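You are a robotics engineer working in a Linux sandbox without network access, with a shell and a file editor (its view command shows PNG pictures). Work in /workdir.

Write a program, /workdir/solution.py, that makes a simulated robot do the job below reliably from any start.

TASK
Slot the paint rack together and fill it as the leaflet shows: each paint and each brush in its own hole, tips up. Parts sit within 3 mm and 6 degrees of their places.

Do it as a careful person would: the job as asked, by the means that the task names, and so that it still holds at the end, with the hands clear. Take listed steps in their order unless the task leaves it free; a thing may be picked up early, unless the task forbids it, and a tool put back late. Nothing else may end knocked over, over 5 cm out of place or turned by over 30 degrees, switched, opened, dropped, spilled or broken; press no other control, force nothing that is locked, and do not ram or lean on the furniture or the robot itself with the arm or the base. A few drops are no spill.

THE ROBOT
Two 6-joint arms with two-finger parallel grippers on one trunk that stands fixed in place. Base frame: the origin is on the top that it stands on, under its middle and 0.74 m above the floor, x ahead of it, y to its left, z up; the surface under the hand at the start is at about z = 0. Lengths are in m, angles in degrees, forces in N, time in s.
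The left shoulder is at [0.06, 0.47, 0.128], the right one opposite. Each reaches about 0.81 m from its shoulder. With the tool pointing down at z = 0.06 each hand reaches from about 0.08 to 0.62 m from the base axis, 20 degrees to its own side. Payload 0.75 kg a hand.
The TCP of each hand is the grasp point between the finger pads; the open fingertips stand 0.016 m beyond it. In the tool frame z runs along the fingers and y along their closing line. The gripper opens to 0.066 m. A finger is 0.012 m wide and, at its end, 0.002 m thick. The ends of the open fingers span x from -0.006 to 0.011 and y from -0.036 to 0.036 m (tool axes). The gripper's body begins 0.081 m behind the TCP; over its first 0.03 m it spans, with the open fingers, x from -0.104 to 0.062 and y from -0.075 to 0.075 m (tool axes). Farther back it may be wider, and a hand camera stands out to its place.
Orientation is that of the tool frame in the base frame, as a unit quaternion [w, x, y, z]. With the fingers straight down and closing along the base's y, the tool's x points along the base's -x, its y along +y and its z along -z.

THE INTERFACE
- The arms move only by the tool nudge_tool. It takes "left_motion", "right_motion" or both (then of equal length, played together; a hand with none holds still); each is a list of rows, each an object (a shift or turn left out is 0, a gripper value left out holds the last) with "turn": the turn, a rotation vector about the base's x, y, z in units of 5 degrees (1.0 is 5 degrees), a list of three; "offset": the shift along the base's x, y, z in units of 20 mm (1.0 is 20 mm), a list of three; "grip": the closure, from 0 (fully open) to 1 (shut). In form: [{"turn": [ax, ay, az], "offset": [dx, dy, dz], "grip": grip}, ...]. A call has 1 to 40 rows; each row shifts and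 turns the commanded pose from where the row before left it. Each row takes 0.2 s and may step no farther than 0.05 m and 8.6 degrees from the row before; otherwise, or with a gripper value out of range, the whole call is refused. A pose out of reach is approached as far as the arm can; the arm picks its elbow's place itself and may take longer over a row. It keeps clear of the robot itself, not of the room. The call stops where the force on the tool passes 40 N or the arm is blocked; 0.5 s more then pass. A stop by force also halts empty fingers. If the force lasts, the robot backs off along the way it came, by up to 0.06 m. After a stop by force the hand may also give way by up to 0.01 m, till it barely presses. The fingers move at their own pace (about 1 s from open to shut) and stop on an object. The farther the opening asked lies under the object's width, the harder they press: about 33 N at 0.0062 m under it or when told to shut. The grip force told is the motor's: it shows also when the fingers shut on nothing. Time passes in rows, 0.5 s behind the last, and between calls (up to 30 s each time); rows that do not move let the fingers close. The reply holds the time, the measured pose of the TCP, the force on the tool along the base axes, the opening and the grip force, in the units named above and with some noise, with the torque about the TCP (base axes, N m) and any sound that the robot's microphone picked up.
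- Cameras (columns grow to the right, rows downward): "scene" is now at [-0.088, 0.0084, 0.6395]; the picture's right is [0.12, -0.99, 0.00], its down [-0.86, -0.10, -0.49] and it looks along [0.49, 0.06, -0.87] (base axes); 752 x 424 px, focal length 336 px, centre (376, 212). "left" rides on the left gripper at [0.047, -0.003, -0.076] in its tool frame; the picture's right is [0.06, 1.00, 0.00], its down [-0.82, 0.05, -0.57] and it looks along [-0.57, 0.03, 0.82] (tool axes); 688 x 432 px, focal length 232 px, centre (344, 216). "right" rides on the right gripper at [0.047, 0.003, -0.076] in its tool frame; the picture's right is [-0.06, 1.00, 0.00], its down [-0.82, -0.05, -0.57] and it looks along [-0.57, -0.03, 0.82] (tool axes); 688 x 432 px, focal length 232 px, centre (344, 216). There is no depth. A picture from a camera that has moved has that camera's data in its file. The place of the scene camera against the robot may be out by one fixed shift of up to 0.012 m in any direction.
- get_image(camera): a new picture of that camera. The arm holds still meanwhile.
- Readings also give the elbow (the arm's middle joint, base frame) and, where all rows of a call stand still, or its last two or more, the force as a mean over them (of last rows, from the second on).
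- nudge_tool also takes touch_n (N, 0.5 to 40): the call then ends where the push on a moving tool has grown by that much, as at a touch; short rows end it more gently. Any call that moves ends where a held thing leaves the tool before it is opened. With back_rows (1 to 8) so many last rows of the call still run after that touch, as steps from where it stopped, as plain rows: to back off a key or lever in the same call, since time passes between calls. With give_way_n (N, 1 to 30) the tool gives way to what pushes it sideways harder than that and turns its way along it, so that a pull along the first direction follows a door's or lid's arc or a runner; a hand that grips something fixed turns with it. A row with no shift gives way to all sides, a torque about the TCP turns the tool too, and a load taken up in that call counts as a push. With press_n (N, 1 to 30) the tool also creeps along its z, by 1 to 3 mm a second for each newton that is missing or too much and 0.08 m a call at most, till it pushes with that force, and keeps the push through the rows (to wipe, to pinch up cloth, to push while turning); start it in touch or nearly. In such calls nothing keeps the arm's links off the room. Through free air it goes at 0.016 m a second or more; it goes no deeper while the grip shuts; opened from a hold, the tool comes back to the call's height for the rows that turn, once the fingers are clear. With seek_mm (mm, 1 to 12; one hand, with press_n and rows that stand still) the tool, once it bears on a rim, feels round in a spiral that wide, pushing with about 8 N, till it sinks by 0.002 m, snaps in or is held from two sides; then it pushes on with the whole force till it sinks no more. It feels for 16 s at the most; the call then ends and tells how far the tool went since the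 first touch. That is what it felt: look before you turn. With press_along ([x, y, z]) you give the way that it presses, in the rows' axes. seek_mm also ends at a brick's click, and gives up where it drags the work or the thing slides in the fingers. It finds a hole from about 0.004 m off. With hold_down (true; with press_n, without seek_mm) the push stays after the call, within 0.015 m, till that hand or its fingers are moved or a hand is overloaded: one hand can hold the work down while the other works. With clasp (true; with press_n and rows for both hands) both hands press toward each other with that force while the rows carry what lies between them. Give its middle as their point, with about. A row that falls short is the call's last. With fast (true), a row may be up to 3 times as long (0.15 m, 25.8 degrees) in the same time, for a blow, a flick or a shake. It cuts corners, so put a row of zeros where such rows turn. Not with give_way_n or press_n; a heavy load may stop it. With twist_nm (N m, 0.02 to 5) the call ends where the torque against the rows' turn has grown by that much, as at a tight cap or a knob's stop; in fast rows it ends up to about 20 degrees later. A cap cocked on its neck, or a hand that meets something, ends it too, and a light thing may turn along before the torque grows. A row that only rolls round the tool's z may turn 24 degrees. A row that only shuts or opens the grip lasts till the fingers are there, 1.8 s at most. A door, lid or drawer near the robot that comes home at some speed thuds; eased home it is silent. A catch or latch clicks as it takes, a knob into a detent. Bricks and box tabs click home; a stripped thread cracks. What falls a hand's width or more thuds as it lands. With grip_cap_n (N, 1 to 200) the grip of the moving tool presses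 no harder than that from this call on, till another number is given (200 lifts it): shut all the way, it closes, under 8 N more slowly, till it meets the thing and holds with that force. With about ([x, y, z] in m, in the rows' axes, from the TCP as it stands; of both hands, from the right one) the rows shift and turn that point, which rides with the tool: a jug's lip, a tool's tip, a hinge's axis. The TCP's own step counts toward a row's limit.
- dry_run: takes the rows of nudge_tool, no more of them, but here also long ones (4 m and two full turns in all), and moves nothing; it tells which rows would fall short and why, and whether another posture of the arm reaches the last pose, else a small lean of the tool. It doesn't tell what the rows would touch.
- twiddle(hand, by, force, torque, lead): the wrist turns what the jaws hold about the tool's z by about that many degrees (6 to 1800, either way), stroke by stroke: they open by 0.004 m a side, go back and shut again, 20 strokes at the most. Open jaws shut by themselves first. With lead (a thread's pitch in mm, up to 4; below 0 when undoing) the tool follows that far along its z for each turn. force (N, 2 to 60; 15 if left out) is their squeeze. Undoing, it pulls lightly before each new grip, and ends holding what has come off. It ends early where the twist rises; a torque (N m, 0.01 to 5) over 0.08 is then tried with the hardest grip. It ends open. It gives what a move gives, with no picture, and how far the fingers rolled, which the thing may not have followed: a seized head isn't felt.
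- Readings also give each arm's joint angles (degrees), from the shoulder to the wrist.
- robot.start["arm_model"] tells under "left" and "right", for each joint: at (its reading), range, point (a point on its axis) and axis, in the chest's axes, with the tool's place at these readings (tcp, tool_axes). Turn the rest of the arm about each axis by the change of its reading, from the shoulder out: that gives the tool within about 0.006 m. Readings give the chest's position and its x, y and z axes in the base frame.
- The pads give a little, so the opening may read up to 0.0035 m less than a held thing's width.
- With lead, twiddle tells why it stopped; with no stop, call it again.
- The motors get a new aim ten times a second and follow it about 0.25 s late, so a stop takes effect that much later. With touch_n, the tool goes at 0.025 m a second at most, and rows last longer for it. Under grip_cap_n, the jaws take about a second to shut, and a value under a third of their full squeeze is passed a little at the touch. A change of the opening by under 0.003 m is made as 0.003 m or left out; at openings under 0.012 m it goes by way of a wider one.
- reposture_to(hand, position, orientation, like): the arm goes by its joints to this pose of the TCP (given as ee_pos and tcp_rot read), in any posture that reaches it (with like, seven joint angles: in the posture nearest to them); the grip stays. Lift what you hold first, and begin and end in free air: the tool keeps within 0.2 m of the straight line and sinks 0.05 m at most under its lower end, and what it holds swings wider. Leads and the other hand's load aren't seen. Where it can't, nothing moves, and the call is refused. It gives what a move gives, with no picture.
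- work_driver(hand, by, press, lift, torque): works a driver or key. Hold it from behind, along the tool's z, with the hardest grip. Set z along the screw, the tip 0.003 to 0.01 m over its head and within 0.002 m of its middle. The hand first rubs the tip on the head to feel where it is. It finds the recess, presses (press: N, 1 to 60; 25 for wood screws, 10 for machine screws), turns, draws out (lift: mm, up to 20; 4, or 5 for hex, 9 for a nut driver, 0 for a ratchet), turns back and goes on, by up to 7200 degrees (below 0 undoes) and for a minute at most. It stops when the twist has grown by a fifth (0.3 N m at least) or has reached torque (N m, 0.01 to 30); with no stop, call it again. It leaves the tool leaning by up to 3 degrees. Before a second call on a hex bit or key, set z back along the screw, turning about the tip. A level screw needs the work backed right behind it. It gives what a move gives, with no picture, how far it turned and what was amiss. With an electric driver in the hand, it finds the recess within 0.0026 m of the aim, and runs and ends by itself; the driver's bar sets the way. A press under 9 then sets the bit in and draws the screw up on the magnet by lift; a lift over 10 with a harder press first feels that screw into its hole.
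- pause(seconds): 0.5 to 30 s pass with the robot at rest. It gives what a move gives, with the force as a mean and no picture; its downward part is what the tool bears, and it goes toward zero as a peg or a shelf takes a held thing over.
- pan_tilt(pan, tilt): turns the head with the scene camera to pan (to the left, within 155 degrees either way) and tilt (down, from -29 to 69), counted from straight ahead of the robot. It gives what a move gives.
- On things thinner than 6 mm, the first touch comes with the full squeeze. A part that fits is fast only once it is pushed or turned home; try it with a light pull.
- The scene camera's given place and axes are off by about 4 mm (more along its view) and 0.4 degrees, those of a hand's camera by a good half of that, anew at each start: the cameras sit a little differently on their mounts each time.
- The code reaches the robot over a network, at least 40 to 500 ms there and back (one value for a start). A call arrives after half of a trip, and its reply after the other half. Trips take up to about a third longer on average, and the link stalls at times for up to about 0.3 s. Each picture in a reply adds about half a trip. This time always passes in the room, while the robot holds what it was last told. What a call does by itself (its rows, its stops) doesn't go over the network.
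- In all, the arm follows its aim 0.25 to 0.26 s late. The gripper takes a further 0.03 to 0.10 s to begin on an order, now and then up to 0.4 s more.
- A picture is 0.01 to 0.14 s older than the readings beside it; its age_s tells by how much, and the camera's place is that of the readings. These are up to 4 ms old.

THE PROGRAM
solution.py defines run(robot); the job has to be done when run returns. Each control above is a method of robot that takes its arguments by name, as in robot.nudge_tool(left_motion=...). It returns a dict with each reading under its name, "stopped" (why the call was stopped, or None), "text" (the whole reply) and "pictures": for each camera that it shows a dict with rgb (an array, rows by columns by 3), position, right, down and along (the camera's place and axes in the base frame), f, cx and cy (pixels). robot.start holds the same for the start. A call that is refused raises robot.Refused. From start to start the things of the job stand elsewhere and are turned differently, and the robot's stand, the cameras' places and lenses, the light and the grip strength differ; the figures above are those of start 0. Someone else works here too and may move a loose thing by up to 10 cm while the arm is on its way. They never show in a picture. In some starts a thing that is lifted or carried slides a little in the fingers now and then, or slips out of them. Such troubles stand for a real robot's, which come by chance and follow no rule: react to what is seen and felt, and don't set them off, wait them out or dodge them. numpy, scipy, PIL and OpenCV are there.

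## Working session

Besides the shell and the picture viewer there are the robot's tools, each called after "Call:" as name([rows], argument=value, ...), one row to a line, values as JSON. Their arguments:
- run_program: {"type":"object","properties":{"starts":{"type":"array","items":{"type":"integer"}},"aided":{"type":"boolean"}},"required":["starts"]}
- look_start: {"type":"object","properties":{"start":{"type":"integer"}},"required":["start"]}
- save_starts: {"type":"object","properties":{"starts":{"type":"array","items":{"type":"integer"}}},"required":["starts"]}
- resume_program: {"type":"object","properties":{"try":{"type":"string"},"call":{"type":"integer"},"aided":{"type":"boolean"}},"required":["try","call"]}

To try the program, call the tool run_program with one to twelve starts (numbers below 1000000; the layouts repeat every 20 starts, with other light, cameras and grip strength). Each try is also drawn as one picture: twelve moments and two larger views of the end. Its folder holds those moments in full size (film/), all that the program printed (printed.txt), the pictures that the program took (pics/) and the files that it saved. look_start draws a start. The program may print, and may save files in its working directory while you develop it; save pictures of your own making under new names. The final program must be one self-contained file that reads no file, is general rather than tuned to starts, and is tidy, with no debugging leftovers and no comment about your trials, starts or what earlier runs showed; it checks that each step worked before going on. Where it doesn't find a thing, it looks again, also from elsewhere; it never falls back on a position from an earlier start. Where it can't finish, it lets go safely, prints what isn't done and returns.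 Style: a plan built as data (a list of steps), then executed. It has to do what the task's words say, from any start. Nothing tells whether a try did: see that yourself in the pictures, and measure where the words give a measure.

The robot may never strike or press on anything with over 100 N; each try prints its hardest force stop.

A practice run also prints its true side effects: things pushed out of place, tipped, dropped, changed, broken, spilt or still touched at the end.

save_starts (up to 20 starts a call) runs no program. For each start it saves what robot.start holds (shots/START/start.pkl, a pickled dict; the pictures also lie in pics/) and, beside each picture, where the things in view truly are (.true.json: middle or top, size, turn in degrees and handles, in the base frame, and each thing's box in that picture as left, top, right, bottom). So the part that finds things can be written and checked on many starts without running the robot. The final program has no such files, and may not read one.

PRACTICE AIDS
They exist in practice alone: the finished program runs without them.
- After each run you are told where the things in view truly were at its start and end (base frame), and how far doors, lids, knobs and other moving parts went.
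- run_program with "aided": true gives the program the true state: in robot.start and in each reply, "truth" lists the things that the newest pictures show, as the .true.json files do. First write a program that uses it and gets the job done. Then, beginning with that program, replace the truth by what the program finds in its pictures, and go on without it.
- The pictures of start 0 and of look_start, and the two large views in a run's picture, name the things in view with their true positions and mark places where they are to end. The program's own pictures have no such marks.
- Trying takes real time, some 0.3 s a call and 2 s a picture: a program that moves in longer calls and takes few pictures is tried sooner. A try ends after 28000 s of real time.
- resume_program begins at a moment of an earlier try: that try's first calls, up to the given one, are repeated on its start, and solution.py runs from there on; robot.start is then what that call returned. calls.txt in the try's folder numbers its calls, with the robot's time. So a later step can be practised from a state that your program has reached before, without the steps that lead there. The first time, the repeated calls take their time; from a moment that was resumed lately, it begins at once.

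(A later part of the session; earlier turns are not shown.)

```bash
cd /workdir && cat src/30_kit.py src/40_room.py src/50_fit.py
```

```text
# ------------------------------------------------------------------------------------------------
# The kit: shapes in mm, each upright on its z = 0 and turned as it is in the rack
# (x to the right as seen from the front, y to the back)
# ------------------------------------------------------------------------------------------------

@dataclass(eq=False)
class Shape:
    balls: np.ndarray           # middles and radii of balls that stand for it
    boxes: np.ndarray = None    # boards: low and high corners of the boxes they are made of
    rims: np.ndarray = None     # boards: points on the faces' rims, the rims' directions, the faces' normals
    profile: np.ndarray = None  # round things: heights, radii and slopes of the surface's normal
    creases: np.ndarray = None  # round things: heights, radii, bearings, and the slopes below and above

    @cached_property
    def bounds(self):
        if self.boxes is not None:
            return self.boxes[:, 0].min(0), self.boxes[:, 1].max(0)
        middles, radii = self.balls[:, :3], self.balls[:, 3:]
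        return (middles - radii).min(0), (middles + radii).max(0)


def rectangle(x, y, wide, deep):
    return np.array([x, y]) + np.array([(-1, -1), (1, -1), (1, 1), (-1, 1)]) * (wide / 2, deep / 2)


def circle(x, y, diameter):
    angles = np.linspace(0, 2 * np.pi, diameter + 6, endpoint=False)
    return np.array([x, y]) + np.c_[np.cos(angles), np.sin(angles)] * diameter / 2 / np.cos(angles[1] / 2)


def packed(low, high, largest):
    """Balls that fill a box."""
    low, high = np.array(low, float), np.array(high, float)
    radius = min(largest, (high - low).min() / 2)
    counts = np.ceil((high - low - 2 * radius) / max(1.3 * radius, 9) - 0.01).astype(int) + 1
    rows = map(np.linspace, low + radius, high - radius, counts)
    return np.array([(*middle, radius) for middle in itertools.product(*rows)])


def board(plane, thickness, outline, holes=(), blocks=None):
    """A cut board; `plane` is the frame in its middle that outline and holes are drawn in."""
    axes, middle = plane[:3, :3], plane[:3, 3]
    rims = []
    for loop in [np.array(outline, float)] + [hole[::-1] for hole in holes]:
        corners = loop @ axes[:, :2].T + middle
        for first, second in zip(corners, np.roll(corners, -1, 0)):
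            count = max(1, int(length(second - first) / 2.3) - 1)
            for point, side in itertools.product(np.linspace(first, second, count + 2)[1:-1], (1, -1)):
                normal = side * axes[:, 2]
                rims.append([(point + normal * thickness / 2) * MM, side * unit(second - first), normal])
    blocks = blocks or [(*np.min(outline, 0), *np.max(outline, 0))]
    boxes = np.sort([carry(plane, [(a, b, -thickness / 2), (c, d, thickness / 2)]) for a, b, c, d in blocks], 1)
    balls = np.vstack([packed(low, high, 5) for low, high in boxes])
    return Shape(balls * MM, boxes * MM, np.array(rims))


def slab(wide, deep, high, holes=()):
    return board(shift(z=high / 2), high, rectangle(0, 0, wide, deep), holes)


def turned(*stations):
    """A round thing, from its heights and diameters."""
    heights, radii = (np.array(stations, float) / (1, 2)).T
    z = np.arange(1, heights[-1], 1.5)
    slopes = (np.interp(z - 0.2, heights, radii) - np.interp(z + 0.2, heights, radii)) / 0.4
    profile = np.c_[z, np.interp(z, heights, radii), np.arctan(slopes)]
    bends = np.r_[-np.pi / 2, np.arctan2(-np.diff(radii), np.diff(heights)), np.pi / 2]
    creases = [(height * MM, radius * MM, bearing, below, above)
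               for height, radius, below, above in zip(heights, radii, bends, bends[1:]) if above > below
               for bearing in np.linspace(0, 2 * np.pi, int(4 * radius) + 8, endpoint=False)]
    z = np.arange(radii[0], heights[-1] - radii[-1] + 1, 4)
    balls = np.c_[0 * z, 0 * z, z, np.hypot(z[:, None] - profile[:, 0], profile[:, 1]).min(1)]
    return Shape(balls * MM, profile=profile * (MM, MM, 1), creases=np.array(creases))


ALONG_RACK = pose(axes=np.c_[X, Z, -Y])
ACROSS_RACK = pose(axes=np.c_[Y, Z, X])
TAB_SLOTS = [rectangle(x, 0, 7, 17) for x in (-86, 86)]

BASE = slab(204, 128, 12, [rectangle(x, y, 6.6, 20.6) for x in (-86, 86) for y in (-30, 30)]
            + [rectangle(x, -31, 7, 7) for x in (-60, 60)])
RISER = slab(160, 40, 30)
UPPER_PLATE = slab(196, 44, 6, TAB_SLOTS + [circle(x, 0, 26) for x in (-60, -20, 20, 60)])
LOWER_PLATE = slab(196, 44, 6, TAB_SLOTS + [circle(x, 0, 26 if abs(x) < 40 else 9) for x in (-60, -20, 20, 60)])
SIDE_PANEL = board(ACROSS_RACK, 6,
                   [(-56, 9), (-40, 9), (-40, 0), (-20, 0), (-20, 9), (20, 9), (20, 0), (40, 0), (40, 9), (56, 9),
                    (56, 71), (50.5, 71), (50.5, 41), (43.5, 41), (43.5, 71), (26, 71), (26, 80.6), (10, 80.6),
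                    (10, 71), (-6, 71), (-6, 39), (-23, 39), (-23, 48.6), (-39, 48.6), (-39, 39), (-56, 39)],
                   blocks=[(-56, 9, 56, 39), (-6, 9, 43.5, 71), (50.5, 9, 56, 71), (-40, 0, -20, 12),
                           (20, 0, 40, 12), (-39, 36, -23, 49), (10, 68, 26, 81)])
BACK_PANEL = board(ALONG_RACK, 6,
                   [(-98, 0), (-89.5, 0), (-89.5, 33), (-82.5, 33), (-82.5, 0), (82.5, 0), (82.5, 33), (89.5, 33),
                    (89.5, 0), (98, 0), (98, 100), (-98, 100)],
                   blocks=[(-98, 33, 98, 100), (-82.5, 0, 82.5, 36), (-98, 0, -89.5, 36), (89.5, 0, 98, 36)])
BOTTLE = turned((0, 24), (46, 24), (53, 16.8), (67, 16.8), (70.5, 8.5), (79, 6.5))
BRUSH = turned((0, 3.6), (20, 5.4), (44, 6.7), (61, 7.1), (76, 9.5), (90, 10.4), (104, 10.4), (114, 6.3), (134, 5),
               (139, 5.2), (148, 0.8))
HOLDER = slab(110, 128, 25)
BRUSH_STAND = slab(44, 96, 40)
LEAFLET = board(spin(0, 63 * DEG), 1, rectangle(0, 148.5, 420, 297))
LEAFLET.boxes = np.array([[(-210, z / 2, z), (210, 195 if z else 20, z + 15)] for z in range(0, 265, 15)]) * MM
LEAFLET.balls = packed(*LEAFLET.boxes[0] / MM, 8) * MM


@dataclass(eq=False)
class Thing:
    name: str
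    shape: Shape
    colour: str = "wood"
    pose: np.ndarray = None
    riders: tuple = ()  # things that sit in it, with their poses counted from it

    def at(self, frame):
        return Thing(self.name, self.shape, self.colour, frame, self.riders)

    @property
    def pieces(self):
        return [self, *(rider.at(self.pose @ rider.pose) for rider in self.riders)]

    @property
    def middle(self):
        return carry(self.pose, self.shape.balls[:, :3].mean(0))


# ------------------------------------------------------------------------------------------------
# Solids: how near they come to each other, and what they hide
# ------------------------------------------------------------------------------------------------

FAR = 30 * MM
FINGERTIPS = np.array([4, 0, 14]) * MM


def finger_balls():
    """The finger on the tool's +y side, in mm, with the gripper shut."""
    heights = (-16, 0, 20, 28, 45, 60, 80)
    balls = []
    for height in (-15, -13, -10, -7, -3, 2, 8, 15, 23, 32, 42, 53, 66):
        inner = 0.085 * (height + 16)
        outer, low, high = (np.interp(height, heights, row) for row in (
            (2, 10, 19, 22, 26, 26, 26), (-1, -10, -20, -24, -27, -20, -20), (9, 13, 19, 21, 30, 20, 20)))
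        radius = (outer - inner) / 2
        balls += [(x, inner + radius, -height, radius) for x in np.linspace(low + radius, high - radius, 4)]
    return np.array(balls)


FINGER = finger_balls() * MM
PALM = np.vstack([packed((-30, -77, -101), (26, 77, -74), 14), packed((-110, -27, -135), (-38, 27, -83), 20),
                  [(52, 0, -81, 16), (35, 0, -95, 14), (-12, 0, -115, 28)]]) * MM
WRIST_BALLS = np.linspace((0, 0, -145, 42), (0, 0, -205, 42), 4) * MM
FOREARM_BALLS = np.linspace((0, 0, 0, 45), (0, 0, 250, 30), 11) * MM
UPPER_ARM_BALLS = packed((-20, -50, 130), (30, 50, 325), 25) * MM


def carry_balls(frame, balls):
    middles = carry(frame, balls[:, :3])
    return np.concatenate([middles, np.broadcast_to(balls[:, 3:], middles.shape[:-1] + (1,))], -1)


def hand_balls(opening):
    finger = FINGER + (0, opening / 2, 0, 0)
    return np.vstack([finger, finger * (1, -1, 1, 1), PALM])


def arm_parts(arm, joints, opening):
    """The frames of an arm's hand, wrist, forearm and upper arm, each with its balls."""
    upper, fore, tool = (arm.stand @ link for link in arm.links(joints + arm.zeros))
    return [(tool, hand_balls(opening)), (tool, WRIST_BALLS), (fore, FOREARM_BALLS), (upper, UPPER_ARM_BALLS)]


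def arm_solids(arm, joints, opening):
    return [cluster("arm", balls, frame) for frame, balls in arm_parts(arm, joints, opening)]


def cluster(name, balls, frame=np.eye(4)):
    return Thing(name, Shape(np.array(balls, float)), pose=frame)


def block(name, low, high, frame=np.eye(4)):
    return Thing(name, Shape(None, np.array([[low, high]], float)), pose=frame)


def clearance(balls, solids):
    """For each set of balls in a stack, the least gap to the solids, up to FAR."""
    flat = balls.reshape(-1, 4)
    middles, radii = np.ascontiguousarray(flat[:, :3].T), flat[:, 3].copy()
    gaps = np.full(len(flat), FAR)
    for solid in solids:
        low, high = solid.shape.bounds
        back = inverse(solid.pose)
        local = back[:3, :3] @ middles + back[:3, 3:]
        outside = np.abs(local - (low + high)[:, None] / 2) - (high - low)[:, None] / 2
        near = np.flatnonzero(outside.max(0) - radii < gaps)
        points, shape = local.T[near], solid.shape
        if shape.boxes is not None:
            beyond = np.maximum(shape.boxes[:, 0] - points[:, None], points[:, None] - shape.boxes[:, 1])
            distance = length(np.maximum(beyond, 0)) + np.minimum(beyond.max(2), 0)
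        else:
            distance = cdist(points, shape.balls[:, :3]) - shape.balls[:, 3]
        gaps[near] = np.minimum(gaps[near], distance.min(1) - radii[near])
    return gaps.reshape(balls.shape[:-1]).min(-1)


def hidden(points, eye, solids):
    """Which of the points lie behind one of the solids, seen from the eye."""
    out = np.zeros(len(points), bool)
    if not len(points):
        return out
    centre = points.mean(0)
    sight, extent = eye - centre, length(points - centre).max()
    for solid in solids:
        low, high = solid.shape.bounds
        offset = carry(solid.pose, (low + high) / 2) - centre
        if length(offset - sight * np.clip(offset @ sight / (sight @ sight), 0, 1)) > extent + length(high - low) / 2:
            continue
        back, shape = inverse(solid.pose), solid.shape
        starts = carry(back, points)
        ways = carry(back, eye) - starts + 1e-9
        if shape.boxes is not None:
            walls = shape.boxes + np.array([[0.3], [-0.3]]) * MM
            times = (walls[:, :, :, None] - starts.T.copy()) / ways.T.copy()
            enter, leave = np.minimum(times[:, 0], times[:, 1]).max(1), np.maximum(times[:, 0], times[:, 1]).min(1)
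            out |= (np.maximum(enter, 0) < np.minimum(leave, 1)).any(0)
        else:
            middles, reach, ways = shape.balls[:, :3], length(ways)[:, None], unit(ways)
            along = ways @ middles.T - (ways * starts).sum(1)[:, None]
            inside = cdist(starts, middles, "sqeuclidean") - along ** 2 < (shape.balls[:, 3] - 0.4 * MM) ** 2
            out |= (inside & (along > 0) & (along < reach - shape.balls[:, 3])).any(1)
    return out


# ------------------------------------------------------------------------------------------------
# Measuring: a shape's edges are laid on the edges in the pictures
# ------------------------------------------------------------------------------------------------

COARSE = 4
WOODINESS = np.array([1.0, 0.2, -0.8])
BRIGHTNESS = np.ones(3) / 3
PALETTE = {
    "mat": [(69, 93, 124), (36, 53, 76), (115, 138, 165)],
    "wood": [(228, 209, 172), (135, 120, 96), (165, 128, 88)],
    "black": [(27, 30, 35), (21, 26, 36)],
    "grey": [(90, 94, 101), (64, 71, 86)],
    "white": [(200, 199, 196), (150, 158, 174)],
    "yellow": [(150, 122, 48)], "brown": [(80, 51, 38)], "green": [(57, 96, 47)],
    "orange": [(150, 72, 38)], "teal": [(34, 84, 86)],
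}
GLARE = len(PALETTE)  # too bright to tell wood from white


def tints(colours):
    """Brightness and hue, each in units of how much it varies on one thing."""
    return np.log(np.add(colours, 10.0)) @ np.array([[0.8, 12, 0], [0.8, -12, -10], [0.8, 0, 10]])


class View:
    """A picture with its camera's true pose, and with how far off the robot is where it shows."""

    def __init__(self, picture, camera, robot_balls):
        self.camera, self.eye = camera, camera[:3, 3]
        self.focus, self.centre = picture["f"], np.array([picture["cx"], picture["cy"]]) - 0.5
        self.colours = cv2.GaussianBlur(picture["rgb"].astype(np.float32), (0, 0), 0.6)
        self.size = np.array(self.colours.shape[1::-1])
        v, u = np.mgrid[:self.size[1]:COARSE, :self.size[0]:COARSE] + COARSE / 2
        rays = unit(np.stack([u - self.centre[0], v - self.centre[1], 0 * u + self.focus], -1))
        middles = carry(inverse(camera), robot_balls[:, :3])
        distance, radii = length(middles), robot_balls[:, 3] + 3 * MM
        rim = np.sqrt(np.maximum(distance ** 2 - radii ** 2, 0))
        self.robot_distance = np.full(u.shape, np.inf, np.float32)
        for ball in np.argsort(-rim):
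            if rim[ball] > 0.8 * radii[ball]:
                self.robot_distance[rays @ middles[ball] > rim[ball]] = rim[ball] - 5 * MM
        self.layers = {}

    @cached_property
    def balance(self):
        """The gains that take out the camera's cast and the light's strength, from the mat's colour."""
        on_mat = self.colours[bluish(self.colours)]
        return PALETTE["mat"][0] / np.median(on_mat, 0) if len(on_mat) > 3000 else 1

    @cached_property
    def labels(self):
        """For each pixel, the number of the nearest colour in the palette."""
        flat = tints(self.colours.reshape(-1, 3) * self.balance)
        misfits = [cdist(tints(shades), flat).min(0) for shades in PALETTE.values()]
        nearest = np.argmin(misfits, 0).reshape(self.colours.shape[:2])
        return np.where(self.colours[..., 0] > 244, GLARE, nearest).astype(np.int8)

    def pixels(self, points):
        local = carry(inverse(self.camera), points)
        return local[..., :2] / np.maximum(local[..., 2:], 1e-4) * self.focus + self.centre

    def shows(self, points):
        pixels = self.pixels(points)
        inside = ((pixels > 4) & (pixels < self.size - 5)).all(-1)
        u, v = (pixels * inside[:, None] / COARSE).astype(int).T
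        return inside & (length(points - self.eye) < self.robot_distance[v, u])

    def read(self, image, points):
        u, v = np.clip(self.pixels(points) + 0.5, 0, self.size - 1).astype(int).T
        return image[v, u]

    def sample(self, pixels):
        return cv2.remap(self.colours, pixels.astype(np.float32), None, cv2.INTER_CUBIC,
                         borderMode=cv2.BORDER_REPLICATE)


def outline_of_round(shape, eye):
    """Heights, radii, bearings and slopes of the places where the eye's rays graze a round shape."""
    off_axis, bearing = length(eye[:2]), np.arctan2(eye[1], eye[0])
    z, radius, slope = np.tile(shape.profile[::int(length(eye) / max(off_axis, MM))], (2, 1)).T
    cosine = (radius - np.tan(slope) * (eye[2] - z)) / max(off_axis, MM)
    angle = bearing + np.repeat([1, -1], len(z) // 2) * np.arccos(np.clip(cosine, -1, 1))
    on_sides = np.c_[z, radius, angle, slope][np.abs(cosine) < 1]
    z, radius, angle, below, above = shape.creases.T
    slope = np.arctan((radius - off_axis * np.cos(angle - bearing)) / (eye[2] - z))
    return np.vstack([on_sides, np.c_[z, radius, angle, slope][(below < slope) & (slope < above)]]).T


def edges_of(thing, eye):
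    """Points on a thing's edges as seen from the eye, the ways across them, and what lies inside:
    a light face (1), a round side (0), or the background of a dark cut edge (-1)."""
    eye = carry(inverse(thing.pose), eye)
    if thing.shape.profile is None:
        points, along, facing = np.moveaxis(thing.shape.rims, 1, 0)
        rays = unit(eye - points)
        across, slant = unit(np.cross(along, rays)), (rays * facing).sum(1)
        cut_edge_shows = (rays * np.cross(along, facing)).sum(1) > 0.3
        kinds = np.where(slant > 0.1, 1, -1)
        kept = (slant > 0.1) | cut_edge_shows
    else:
        z, radius, angle, slope = outline_of_round(thing.shape, eye)
        outward = np.c_[np.cos(angle), np.sin(angle)]
        points, across = np.c_[outward * radius[:, None], z], unit(np.c_[outward, np.tan(slope)])
        before_itself = hidden(points + 0.2 * unit(points - eye), eye, [thing.at(np.eye(4))])
        kinds, kept = np.zeros(len(z), int), ~before_itself
    return carry(thing.pose, points[kept]), across[kept] @ thing.pose[:3, :3].T, kinds[kept]


def all_edges_of(thing, eye):
    return map(np.concatenate, zip(*(edges_of(piece, eye) for piece in thing.pieces)))


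def sharpness(thing, camera, others):
    """How much a hand's camera in that pose would tell of the thing's pose."""
    points, across, kinds = (values[::3] for values in all_edges_of(thing, camera[:3, 3]))
    x, y, depth = carry(inverse(camera), points).T
    above_fingers = (np.abs(x) < 1.3 * depth) & (y > -0.88 * depth) & (y < -0.2 * depth)
    kept = above_fingers & (kinds >= 0)
    kept[kept] = ~hidden(points[kept], camera[:3, 3], others)
    slopes = np.c_[across, np.cross(points - thing.pose[:3, 3], across) / 0.05][kept] / depth[kept, None]
    return np.linalg.slogdet(np.eye(6) + 0.1 * slopes.T @ slopes)[1]


def steps_across(view, pixels, normals, kinds, reach):
    """For each pixel on lines across the expected edges: how well a step of colour there suits, and
    where exactly it lies."""
    offsets = np.arange(-reach - 3, reach + 4)
    strips = view.sample(pixels[:, None] + offsets[:, None] * normals[:, None])
    steepness = length(strips[:, 3:-1] - strips[:, 1:-3])
    before, here, after = steepness[:, :-2], steepness[:, 1:-1], steepness[:, 2:]
    places = offsets[3:-3] + (after - before) / np.maximum(4 * here - 2 * before - 2 * after, 1e-3)
    inner, outer = (strips[:, :-6] + strips[:, 1:-5]) / 2, (strips[:, 5:-1] + strips[:, 6:]) / 2
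    step, kinds = inner - outer, kinds[:, None]
    contrast = np.minimum(length(step), 1.5 * here) / ((inner + outer) @ BRIGHTNESS + 60)
    light_face = (inner[..., 0] > 0.9 * inner[..., 2]) * np.where(
        step @ WOODINESS > 0, 1, 0.5 * (inner @ BRIGHTNESS > 0.5 * (outer @ BRIGHTNESS)))
    cut_edge = (step @ BRIGHTNESS > 0) & (outer[..., 0] > 0.75 * outer[..., 2])
    round_side = inner[..., 2] < 1.22 * inner[..., :2].max(-1) + 8
    suits = np.choose(kinds + 1, [cut_edge, round_side, light_face])
    return (here >= before) * (here > after) * suits * np.clip((contrast - 0.04) / 0.14, 0, 1), places


def edge_evidence(thing, views, others, pivot, spread, widest):
    """How the expected edges move with the thing's pose, and the steps of colour beside them."""
    lines = []
    for view in views:
        points, across, kinds = all_edges_of(thing, view.eye)
        kept = np.flatnonzero(view.shows(points))
        kept = kept[::1 + len(kept) * len(views) // 2500]
        kept = kept[~hidden(points[kept], view.eye, thing.pieces + others)]
        if len(kept) > 5:
            points, across = points[kept], across[kept]
            normals = (across @ view.camera[:3, :3])[:, :2]
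            scale = view.focus / ((points - view.eye) @ view.camera[:3, 2]) / length(normals)
            across = across @ pivot[:3, :3]
            slopes = np.c_[across, np.cross(carry(inverse(pivot), points), across)] * scale[:, None] * spread
            lines.append((slopes, view, view.pixels(points), unit(normals), kinds[kept]))
    if not lines:
        return None
    slopes = np.vstack([line[0] for line in lines])
    reach = int(np.clip(2.5 * np.percentile(length(slopes), 90), 3, widest))
    suits, places = map(np.vstack, zip(*(steps_across(*line[1:], reach) for line in lines)))
    return slopes, suits, places, np.concatenate([np.where(line[4] < 0, 0.4, 1) for line in lines])


def likeliest_change(slopes, suits, weights):
    """Searches ever more narrowly for the change of pose that brings most edges onto steps."""
    random = np.random.default_rng(0)
    some = random.permutation(len(slopes))[:500]
    slopes, suits, weights = slopes[some], np.pad(suits[some], ((0, 0), (1, 1))), weights[some]
    middle, scatter, width = np.zeros(6), np.eye(6), suits.shape[1]
    for _ in range(10):
        blur = np.clip(0.25 * np.sqrt(((slopes @ scatter) * slopes).sum(1).mean()), 0.7, 4)
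        table = cv2.GaussianBlur(cv2.dilate(suits, np.ones((1, 2 * int(blur) + 1))), (6 * int(blur) + 5, 1), blur)
        trials = random.multivariate_normal(middle, scatter, 400, method="cholesky")
        columns = np.clip(trials @ slopes.T + width / 2, 0, width - 1).astype(int)
        merit = table.take(columns + width * np.arange(len(slopes))) @ weights
        best = trials[np.argsort(-merit * (1 - 0.005 * (trials ** 2).sum(1)))[:25]]
        middle, scatter = best.mean(0), 0.9 * np.cov(best.T) + 0.2 * scatter
    return middle


@dataclass
class Fit:
    pose: np.ndarray
    match: float  # the share of the expected edges that are there
    edges: float  # how many edge points were in sight


def fit(thing, views, others, pivot, spread):
    """Fits a thing's pose. `spread` tells how far (mm, degrees) it may be from where it is expected,
    along and about the axes of the frame `pivot`; `others` may hide it."""
    spread = np.multiply(spread, UNITS)
    total, change = np.zeros(6), np.eye(4)
    for searched in (1, 0.35, 0, 0):
        evidence = edge_evidence(thing.at(change @ thing.pose), views, others, change @ pivot,
                                 spread * (searched or 1), 45 if searched else 3)
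        if evidence is None:
            return Fit(thing.pose, 0, 0)
        slopes, suits, places, weights = evidence
        step = searched * likeliest_change(slopes, suits, weights) if searched else np.zeros(6)
        for tolerance in () if searched else (1.5, 1.0, 0.7, 0.7):
            misses = places - (slopes @ step)[:, None]
            merits = suits / (1 + (misses / tolerance) ** 2) ** 2
            nearest = np.arange(len(slopes)), merits.argmax(1)
            weighted = slopes.T * merits[nearest] * weights
            step += np.linalg.solve(weighted @ slopes + np.eye(6), weighted @ misses[nearest] - total - step)
        total += step
        change = change @ pivot @ displaced(np.eye(4), step * spread) @ inverse(pivot)
    there = ((suits > 0.25) & (np.abs(places - (slopes @ step)[:, None]) < 1)).any(1)
    return Fit(change @ thing.pose, there @ weights / (weights.sum() + 5), weights.sum())


def fit_widely(thing, views, others, pivot, spread, changes):
    """The best of the fits that set out from each of the changes of pose, given in the pivot's frame."""
    def merit(found):
        distance, angle = apart(pivot, found.pose @ inverse(thing.pose) @ pivot)
        return found.match - 0.004 * distance / MM - 0.003 * angle / DEG

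    return max((fit(thing.at(pivot @ change @ inverse(pivot) @ thing.pose), views, others, pivot, spread)
                for change in changes), key=merit)
```

```bash
cd /workdir && cat src/60_find.py src/70_rig.py
```

```text
# ------------------------------------------------------------------------------------------------
# Finding: where the views agree on a thing's colour, its outline is tried
# ------------------------------------------------------------------------------------------------

CELL = 3 * MM
MAP_X, MAP_Y = np.arange(-0.16, 0.78, CELL), np.arange(-0.7, 0.66, CELL)
UPRIGHT = np.eye(4)

# How each shape may rest on the table, and at which heights (mm) its colour then shows.
PLATE_STANCES = [(shift(z=z * MM), (z + 5,)) for z in (0, 7, 14)]
STANCES = {
    LEAFLET: [(UPRIGHT, (5,))],
    BASE: [(UPRIGHT, (11,))],
    HOLDER: [(UPRIGHT, (24,))],
    BRUSH_STAND: [(UPRIGHT, (19, 38))],
    RISER: [(UPRIGHT, (29,))],
    UPPER_PLATE: PLATE_STANCES,
    LOWER_PLATE: PLATE_STANCES,
    SIDE_PANEL: [(shift(z=3 * MM) @ spin(1, turn * DEG), (5,)) for turn in (90, -90)],
    BACK_PANEL: [(shift(z=3 * MM) @ spin(0, 90 * DEG), (5,))],
    BOTTLE: [(UPRIGHT, (38, 60)), (shift(z=12 * MM) @ spin(1, 90 * DEG), (12,))],
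    BRUSH: [(shift(z=2.5 * MM) @ spin(1, 88 * DEG), (5,))],
}


def colour_map(views, colour, height):
    """For each cell of a level layer, the share of the views that show that colour there."""
    votes, voters = np.zeros((2, len(MAP_X), len(MAP_Y)), np.float32)
    for view in views:
        if height not in view.layers:
            points = np.stack(np.meshgrid(MAP_X, MAP_Y, height * MM, indexing="ij"), -1).reshape(-1, 3)
            steep = length(points - view.eye) < 2.2 * (view.eye[2] - height * MM)
            labels = np.where(view.shows(points) & steep, view.read(view.labels, points), np.int8(-1))
            view.layers[height] = labels.reshape(votes.shape)
        votes += view.layers[height] == list(PALETTE).index(colour)
        votes += (view.layers[height] == GLARE) & (colour in ("wood", "white"))
        voters += view.layers[height] >= 0
    return votes / (voters + 0.2)


def likely_poses(thing, views, stance, heights):
    """Poses, the best first, in which the thing would cover its colour and not be ringed by it."""
    posed = thing.at(pose(-thing.at(stance).middle * (1, 1, 0)) @ stance)
    cells = int(length(np.subtract(*thing.shape.bounds)) / 2 / CELL) + 5
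    offsets = np.arange(-cells, cells + 1) * CELL
    any_way_round = thing.shape.profile is not None and stance is UPRIGHT
    headings = np.zeros(1) if any_way_round else np.arange(0, 360 if thing.shape is SIDE_PANEL else 180, 6)
    scores = np.zeros((len(headings), len(MAP_X), len(MAP_Y)), np.float32)
    for height in heights:
        probes = np.stack(np.meshgrid(offsets, offsets, height * MM, 0, indexing="ij"), -1)[:, :, 0]
        gaps = clearance(probes, [posed])
        inside, ring = gaps < 0, (gaps > 3 * MM) & (gaps < 12 * MM)
        pattern = (inside / inside.sum() - 0.8 * ring / ring.sum()) / len(heights)
        layer = colour_map(views, thing.colour, height)
        for score, heading in zip(scores, headings):
            turn = cv2.getRotationMatrix2D((cells, cells), float(heading), 1)
            score += cv2.filter2D(layer, -1, cv2.warpAffine(pattern, turn, pattern.shape), borderType=0)
    best = scores.max(0)
    peaks = np.argwhere((best == cv2.dilate(best, np.ones((11, 11)))) & (best > 0.17))
    return [(best[i, j], on_table(MAP_X[i], MAP_Y[j], headings[scores[:, i, j].argmax()] * DEG) @ posed.pose)
            for i, j in sorted(peaks, key=lambda peak: -best[tuple(peak)])]


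def refine(thing, views, others, scale=1.0):
    """Fits a resting thing from a rough pose, as far as it is free to lie otherwise."""
    if thing.shape in (UPPER_PLATE, LOWER_PLATE):
        pivot, spread = thing.pose, (3, 3, 2, 6, 2.5, 2)
    elif thing.shape in (SIDE_PANEL, BACK_PANEL, BRUSH) and thing.pose[2, 2] > 0.7:
        pivot, spread = thing.pose, (1.5, 1.5, 0.3, 1, 1, 0.5)
    else:
        pivot, spread = pose(thing.middle), (3, 3, 0.2, 0.1, 0.1, 2)
    middles = carry(thing.pose, thing.shape.balls[:, :3])
    nearest = sorted(views, key=lambda view: length(view.eye - thing.middle) / (view.shows(middles).mean() + 0.01))
    return fit(thing, nearest[:6], others, pivot, np.multiply(spread, scale))


def lookalikes(thing):
    """What else a rough outline of the thing could be."""
    twin = {UPPER_PLATE: LOWER_PLATE, LOWER_PLATE: UPPER_PLATE}.get(thing.shape)
    turn = pose(thing.middle) @ spin(2, (90 if thing.shape is HOLDER else 180) * DEG) @ pose(-thing.middle)
    both = [thing, Thing("twin", twin, pose=thing.pose) if twin else thing.at(turn @ thing.pose)]
    if thing.shape.profile is None:
        return both
    if thing.pose[2, 2] > 0.7:
        return [thing]
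    return [each.at(each.pose @ shift(z=along * MM)) for each in both for along in (-10, -5, 0, 5, 10)]


def least_match(thing):
    """Panels among other wood show fewer of their edges than the rest does."""
    return 0.35 if thing.shape in (SIDE_PANEL, BACK_PANEL, HOLDER, LEAFLET) else 0.5


def best_pose(thing, rough_poses, views, others):
    """The rough pose, refined, that the pictures bear out best; None if they bear out none."""
    best, most = None, 0
    for score, rough in sorted(rough_poses, key=lambda entry: -entry[0]):
        if np.sqrt(score) < most:
            break
        fits = [(refine(each.at(refine(each, views, others, 2).pose), views, others), each.shape)
                for each in lookalikes(thing.at(rough))]
        found, shape = max(fits, key=lambda entry: entry[0].match)
        merit = found.match * np.sqrt(score)
        if shape is thing.shape and found.match > least_match(thing) + 0.05 and found.edges > 40 and merit > most:
            best, most = found.pose, merit
    return best


def search(thing, homes, views, others):
    """Looks for a thing in the poses where it belongs, then lying about on the table."""
    def free(rough_poses):
        return list(itertools.islice((rough for rough in rough_poses if not covered(thing.at(rough[1]), others)), 4))

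    at_home = best_pose(thing, free((1, home) for home in homes), views, others)
    if at_home is not None:
        return at_home
    return best_pose(thing, [rough for stance in STANCES[thing.shape]
                             for rough in free(likely_poses(thing, views, *stance))], views, others)


def covered(thing, solids):
    """Whether a good part of the thing would lie in the solids."""
    return (clearance(carry_balls(thing.pose, thing.shape.balls)[:, None], solids) < -4 * MM).mean() > 0.4


def tint_of(thing, views, others):
    points = carry(thing.pose, np.outer((0.4, 0.48, 0.56, 0.72), Z) * thing.shape.bounds[1][2])
    seen = [view.read(view.colours, points[view.shows(points) & ~hidden(points, view.eye, others)]) * view.balance
            for view in views]
    return np.median(tints(np.vstack([*seen, PALETTE[thing.colour][0]])), 0)


def sort_by_colour(things, views, solids):
    """Shares out the poses found among things of one shape so that the colours agree best."""
    found = [thing for thing in things if thing.pose is not None]
    seen = [tint_of(thing, views, [solid for solid in solids if solid is not thing]) for thing in found]
    misfits = cdist(np.reshape(seen, (-1, 3)), tints([PALETTE[thing.colour][0] for thing in things])) ** 2
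    poses = {things[j]: found[i].pose for i, j in zip(*linear_sum_assignment(misfits))}
    for thing in things:
        thing.pose = poses.get(thing)


# ------------------------------------------------------------------------------------------------
# The rig: moves the arms clear of what is known to be in the room, and takes pictures
# ------------------------------------------------------------------------------------------------

TRAVEL_GAP = 18 * MM
EMPTY_BELOW = 2.5 * MM
PARKED = np.array([15, -10, 85, 0, 100, 15]) * DEG
JOINT_COST = np.array([1, 1, 0.8, 0.5, 0.5, 0.25])


def pointing(yaw, pitch=0.0, roll=0.0):
    """The tool's axes with its camera looking toward `yaw` and its fingers raised that way by `pitch`."""
    return spin(2, yaw) @ spin(1, np.negative(pitch)) @ spin(0, roll) @ FINGERS_DOWN


def cheapest_way(costs, start, goal, surcharge, tries):
    """The best chain of a graph's nodes, or None. What a leg costs beyond its estimate is worked out
    only once it is part of the best chain so far."""
    examined = set()
    for _ in range(tries):
        before = dijkstra(costs, indices=start, return_predecessors=True)[1]
        if before[goal] < 0:
            break
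        way = [goal]
        while way[0] != start:
            way.insert(0, before[way[0]])
        fresh = [leg for leg in zip(way, way[1:]) if leg not in examined]
        if not fresh:
            return way
        for leg in sorted(fresh, key=lambda leg: start not in leg and goal not in leg):
            examined.add(leg)
            costs[leg] += surcharge(*leg)
            if costs[leg] == np.inf:
                break
    return None


class Rig:
    def __init__(self, robot):
        self.robot = robot
        self.mat = Mat(robot.start["pictures"].values())
        self.arms = [Arm(side, robot.start) for side in ("left", "right")]
        self.random = np.random.default_rng(0)
        self.things = []
        self.table = block("table", (-2, -2, -1), (2, 2, 0))
        self.walls = [block("wall", (-2, 0.57, -1), (2, 2, 2)), block("wall", (0.66, -2, -1), (2, 2, 2))]
        self.trunk = [cluster("pole", [(0, 0, -0.035, 0.068), *np.linspace((0, 0, 0, 0.03), (0, 0, 0.15, 0.03), 7),
                                       *np.linspace((0, 0, 0.05, 0.03), (-0.11, 0, 0.58, 0.03), 22)])]
        for arm in self.arms:
            plate = [(*spot, 10, 14) for spot in circle(0, 0, 31) * 6]
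            turret = [(0, 0, z, 72) for z in (20, 50, 80, 110)] + [(x, 0, 25, 55) for x in (-90, -125, -160)]
            self.trunk.append(cluster("stand", np.array(plate + turret) * MM, shift(*arm.shoulder[:2])))

    def other(self, arm):
        return self.arms[arm is self.arms[0]]

    def holding(self, thing):
        return next((arm for arm in self.arms if arm.held is thing), None)

    def solids(self, without=()):
        return [piece for thing in self.things if thing.pose is not None and thing not in without
                for piece in thing.pieces]

    def surroundings(self, arm, without=()):
        other = self.other(arm)
        return (self.solids((*without, arm.held)) + self.trunk + self.walls + [self.table]
                + arm_solids(other, other.joints, other.opening))

    @staticmethod
    def gaps(arm, joints, opening, solids, load=None):
        """For each of the postures, how near the arm comes to the solids and to itself;
        `load` is balls in the tool's frame."""
        (tool, hand), wrist, *links = arm_parts(arm, joints, opening)
        hand = hand if load is None else np.vstack([hand, load])
        gaps = clearance(np.concatenate([carry_balls(*part) for part in [(tool, hand), wrist] + links], -2), solids)
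        for frame, balls in links:
            outer_balls = carry_balls(inverse(frame) @ tool, hand[2 * len(FINGER):])
            gaps = np.minimum(gaps, clearance(outer_balls, [cluster("arm", balls)]) + 10 * MM)
        return np.where(arm.within_range(joints), gaps, -1)

    # ---- moving ----

    def take_readings(self, reply):
        for arm in self.arms:
            arm.take_readings(reply)
        for arm in self.arms:
            if arm.held and arm.opening < EMPTY_BELOW:
                lost, arm.held.pose, arm.held = arm.held, None, None
                raise Setback(f"the {lost.name} slipped out of the fingers")
            if arm.held:
                arm.held.pose = arm.tool @ arm.in_hand

    def send(self, arm, aims, opening=None):
        """Leads the arm's aim through the given joint angles."""
        poses = arm.read_pose(np.vstack([arm.aim, aims]))
        rows = [{"offset": (step[:3] / (20 * MM)).tolist(), "turn": (step[3:] / (5 * DEG)).tolist()}
                for step in np.round(difference(poses[:-1], poses[1:]), 9)]
        if opening is not None:
            rows[0]["grip"] = float(max(1 - opening / FULL_OPENING, 0))
        for first in range(0, len(rows), 40):
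            reply = self.robot.nudge_tool(**{arm.side + "_motion": rows[first:first + 40]})
            stopped = reply["stopped"] or "commanded pose is now" in reply["text"]
            arm.aim = aims[first:first + 40][-1]
            if stopped:
                arm.take_readings(reply)
                arm.aim, arm.aim_known = arm.joints, False
            self.take_readings(reply)
            if stopped:
                raise Setback(f"the {arm.side} arm stopped: {reply['stopped'] or 'it fell short'}")

    def anchor(self, arm):
        """Makes the arm's aim known again; needs free air."""
        aim = arm.joints + arm.dead_band(arm.joints).mean(0)
        place = arm.read_pose(aim)
        turn = np.roll(Rotation.from_matrix(place[:3, :3]).as_quat(), 1)
        try:
            reply = self.robot.reposture_to(hand=arm.side, position=place[:3, 3].tolist(),
                                            orientation=turn.tolist(), like=np.insert(aim / DEG, 2, 0).tolist())
        except self.robot.Refused:
            return
        arm.aim, arm.aim_known = aim, True
        self.take_readings(reply)

    def follow(self, arm, postures, opening=None):
        self.send(arm, arm.aims_along(postures), opening)

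    def line(self, arm, tool, step=8 * MM):
        postures = arm.joints_for(straight(arm.tool, tool, step))
        if not arm.within_range(postures, slack=6 * DEG).all():
            raise Setback(f"the {arm.side} arm can't go straight there")
        self.follow(arm, postures)

    def settle(self, arm, goal, carried, tolerance, tries=8):
        """Steers a frame carried by the tool to its goal; `tolerance` is in mm and degrees."""
        tolerance = np.multiply(tolerance, UNITS)
        for _ in range(tries):
            if (np.abs(difference(arm.tool @ carried, goal)) < tolerance).all():
                return
            self.send(arm, [arm.aim_toward(goal, carried, tolerance / 2.5)])

    def find_way(self, arm, goal, opening):
        """Postures that lead to the goal, each in a straight line of the joints from the one before."""
        solids, ends = self.surroundings(arm), np.array([arm.joints, goal])
        load = carry_balls(arm.in_hand, arm.held.shape.balls) if arm.held else None
        inside = np.clip(ends, JOINT_LOW + 1e-6, JOINT_HIGH - 1e-6)
        end_gaps = self.gaps(arm, inside, opening, solids, load)

        def clear(postures):
            from_ends = length((postures[:, None] - inside) * JOINT_COST)
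            needed = np.minimum(TRAVEL_GAP, (end_gaps - 1.5 * MM + 0.06 * from_ends).min(1))
            return self.gaps(arm, postures, opening, solids, load) > needed

        def leg_clear(first, last):
            return clear(np.linspace(first, last, int(length((last - first) * JOINT_COST) / (2 * DEG)) + 2)).all()

        if leg_clear(*inside):
            return ends
        raised = [arm.joints_for(shift(z=z) @ arm.tool_at(inside)) for z in (0.04, 0.08, 0.13, 0.19)]
        blends = np.clip(self.random.uniform(-0.4, 1.4, (160, 1)) + self.random.normal(0, 0.2, (160, 6)), 0, 1)
        scatter = self.random.normal((0, -14, 0, 0, 0, 0), (12, 12, 15, 12, 15, 20), (160, 6)) * DEG
        stops = np.vstack([*raised, PARKED, ends[0] + blends * (goal - ends[0]) + scatter])
        stops = np.vstack([inside, stops[clear(stops)]])
        way = cheapest_way(cdist(stops * JOINT_COST, stops * JOINT_COST) + 0.1, 0, 1,
                           lambda i, j: 0 if leg_clear(stops[i], stops[j]) else np.inf, 200)
        return way and np.vstack([ends[0], stops[way[1:]]])

    def travel(self, arm, goal, opening=None):
        """Takes the arm to a posture, round whatever is in the way."""
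        widest = max(arm.opening, opening or 0)
        way = self.find_way(arm, goal, widest)
        if way is None and goal is not PARKED and not self.other(arm).held:
            self.park(self.other(arm))
            way = self.find_way(arm, goal, widest)
        if way is None:
            raise Setback(f"no clear way for the {arm.side} arm")
        postures = []
        for first, last in zip(way, way[1:]):
            tools = arm.tool_at(np.linspace(first, last, 21))
            distance, angle = apart(tools[:-1], tools[1:])
            rows = int(20 * max(distance.max() / (24 * MM), angle.max() / (4.6 * DEG))) + 3
            postures += list(first + (1 - np.cos(np.arange(1, rows + 1) / rows * np.pi))[:, None] / 2 * (last - first))
        self.follow(arm, postures, opening)
        if goal is PARKED or not arm.aim_known:
            self.anchor(arm)

    def park(self, arm):
        if length(arm.joints - PARKED) > 5 * DEG:
            self.travel(arm, PARKED)

    def relax(self, arm):
        self.send(arm, [arm.joints + arm.dead_band(arm.joints).mean(0)])

    def grip(self, arm, opening):
        self.send(arm, [arm.aim], opening)

    # ---- looking ----

    def look(self, *arms):
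        """Views from these hands' cameras, once the arms are at rest; None stands for the scene camera."""
        self.take_readings(self.robot.pause(seconds=0.5))
        return [self.view_from(arm) for arm in arms]

    def view_from(self, arm):
        name = arm.side if arm else "scene"
        picture = self.robot.get_image(camera=name)["pictures"][name]
        expected = arm.tool @ arm.mount if arm else reported_pose(picture)
        camera = self.mat.locate(picture, expected)
        if arm:
            if camera is not None and (len(arm.sightings) < 5 or apart(camera, expected)[0] < 4 * MM):
                arm.calibrate(arm.joints, camera)
            camera = arm.tool @ arm.mount
        robot = self.trunk + [part for each in self.arms for part in arm_solids(each, each.joints, each.opening)]
        return View(picture, expected if camera is None else camera,
                    np.vstack([carry_balls(part.pose, part.shape.balls) for part in robot]))

    def viewpoints(self, arm, things, solids):
        """Postures from which the hand's camera would see all the things well, the best first."""
        solids = solids + [piece for thing in things for piece in thing.pieces]
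        yaw, pitch, distance = np.array(list(itertools.product(
            np.arange(-180, 180, 20) * DEG, np.array([-5, 15, 35, 55]) * DEG, (0.15, 0.2, 0.28)))).T
        tools = pointing(yaw, pitch)
        sight = carry(arm.mount, distance[:, None] * unit(np.array([0, -0.45, 1])))
        tools[:, :3, 3] = things[0].middle - np.einsum("nij,nj->ni", tools[:, :3, :3], sight)
        postures = arm.joints_for(tools)
        postures = postures[arm.within_range(postures, slack=-4 * DEG)]
        postures = postures[self.gaps(arm, postures, FULL_OPENING, solids) > 25 * MM]
        screens = [solid for solid in solids if solid is not self.table and solid not in self.walls]
        merits = [sum(sharpness(thing, arm.tool_at(joints) @ arm.mount, screens) for thing in things)
                  - 0.5 * length((joints - arm.joints) * JOINT_COST) for joints in postures]
        return postures[np.argsort(merits)[::-1]]
```

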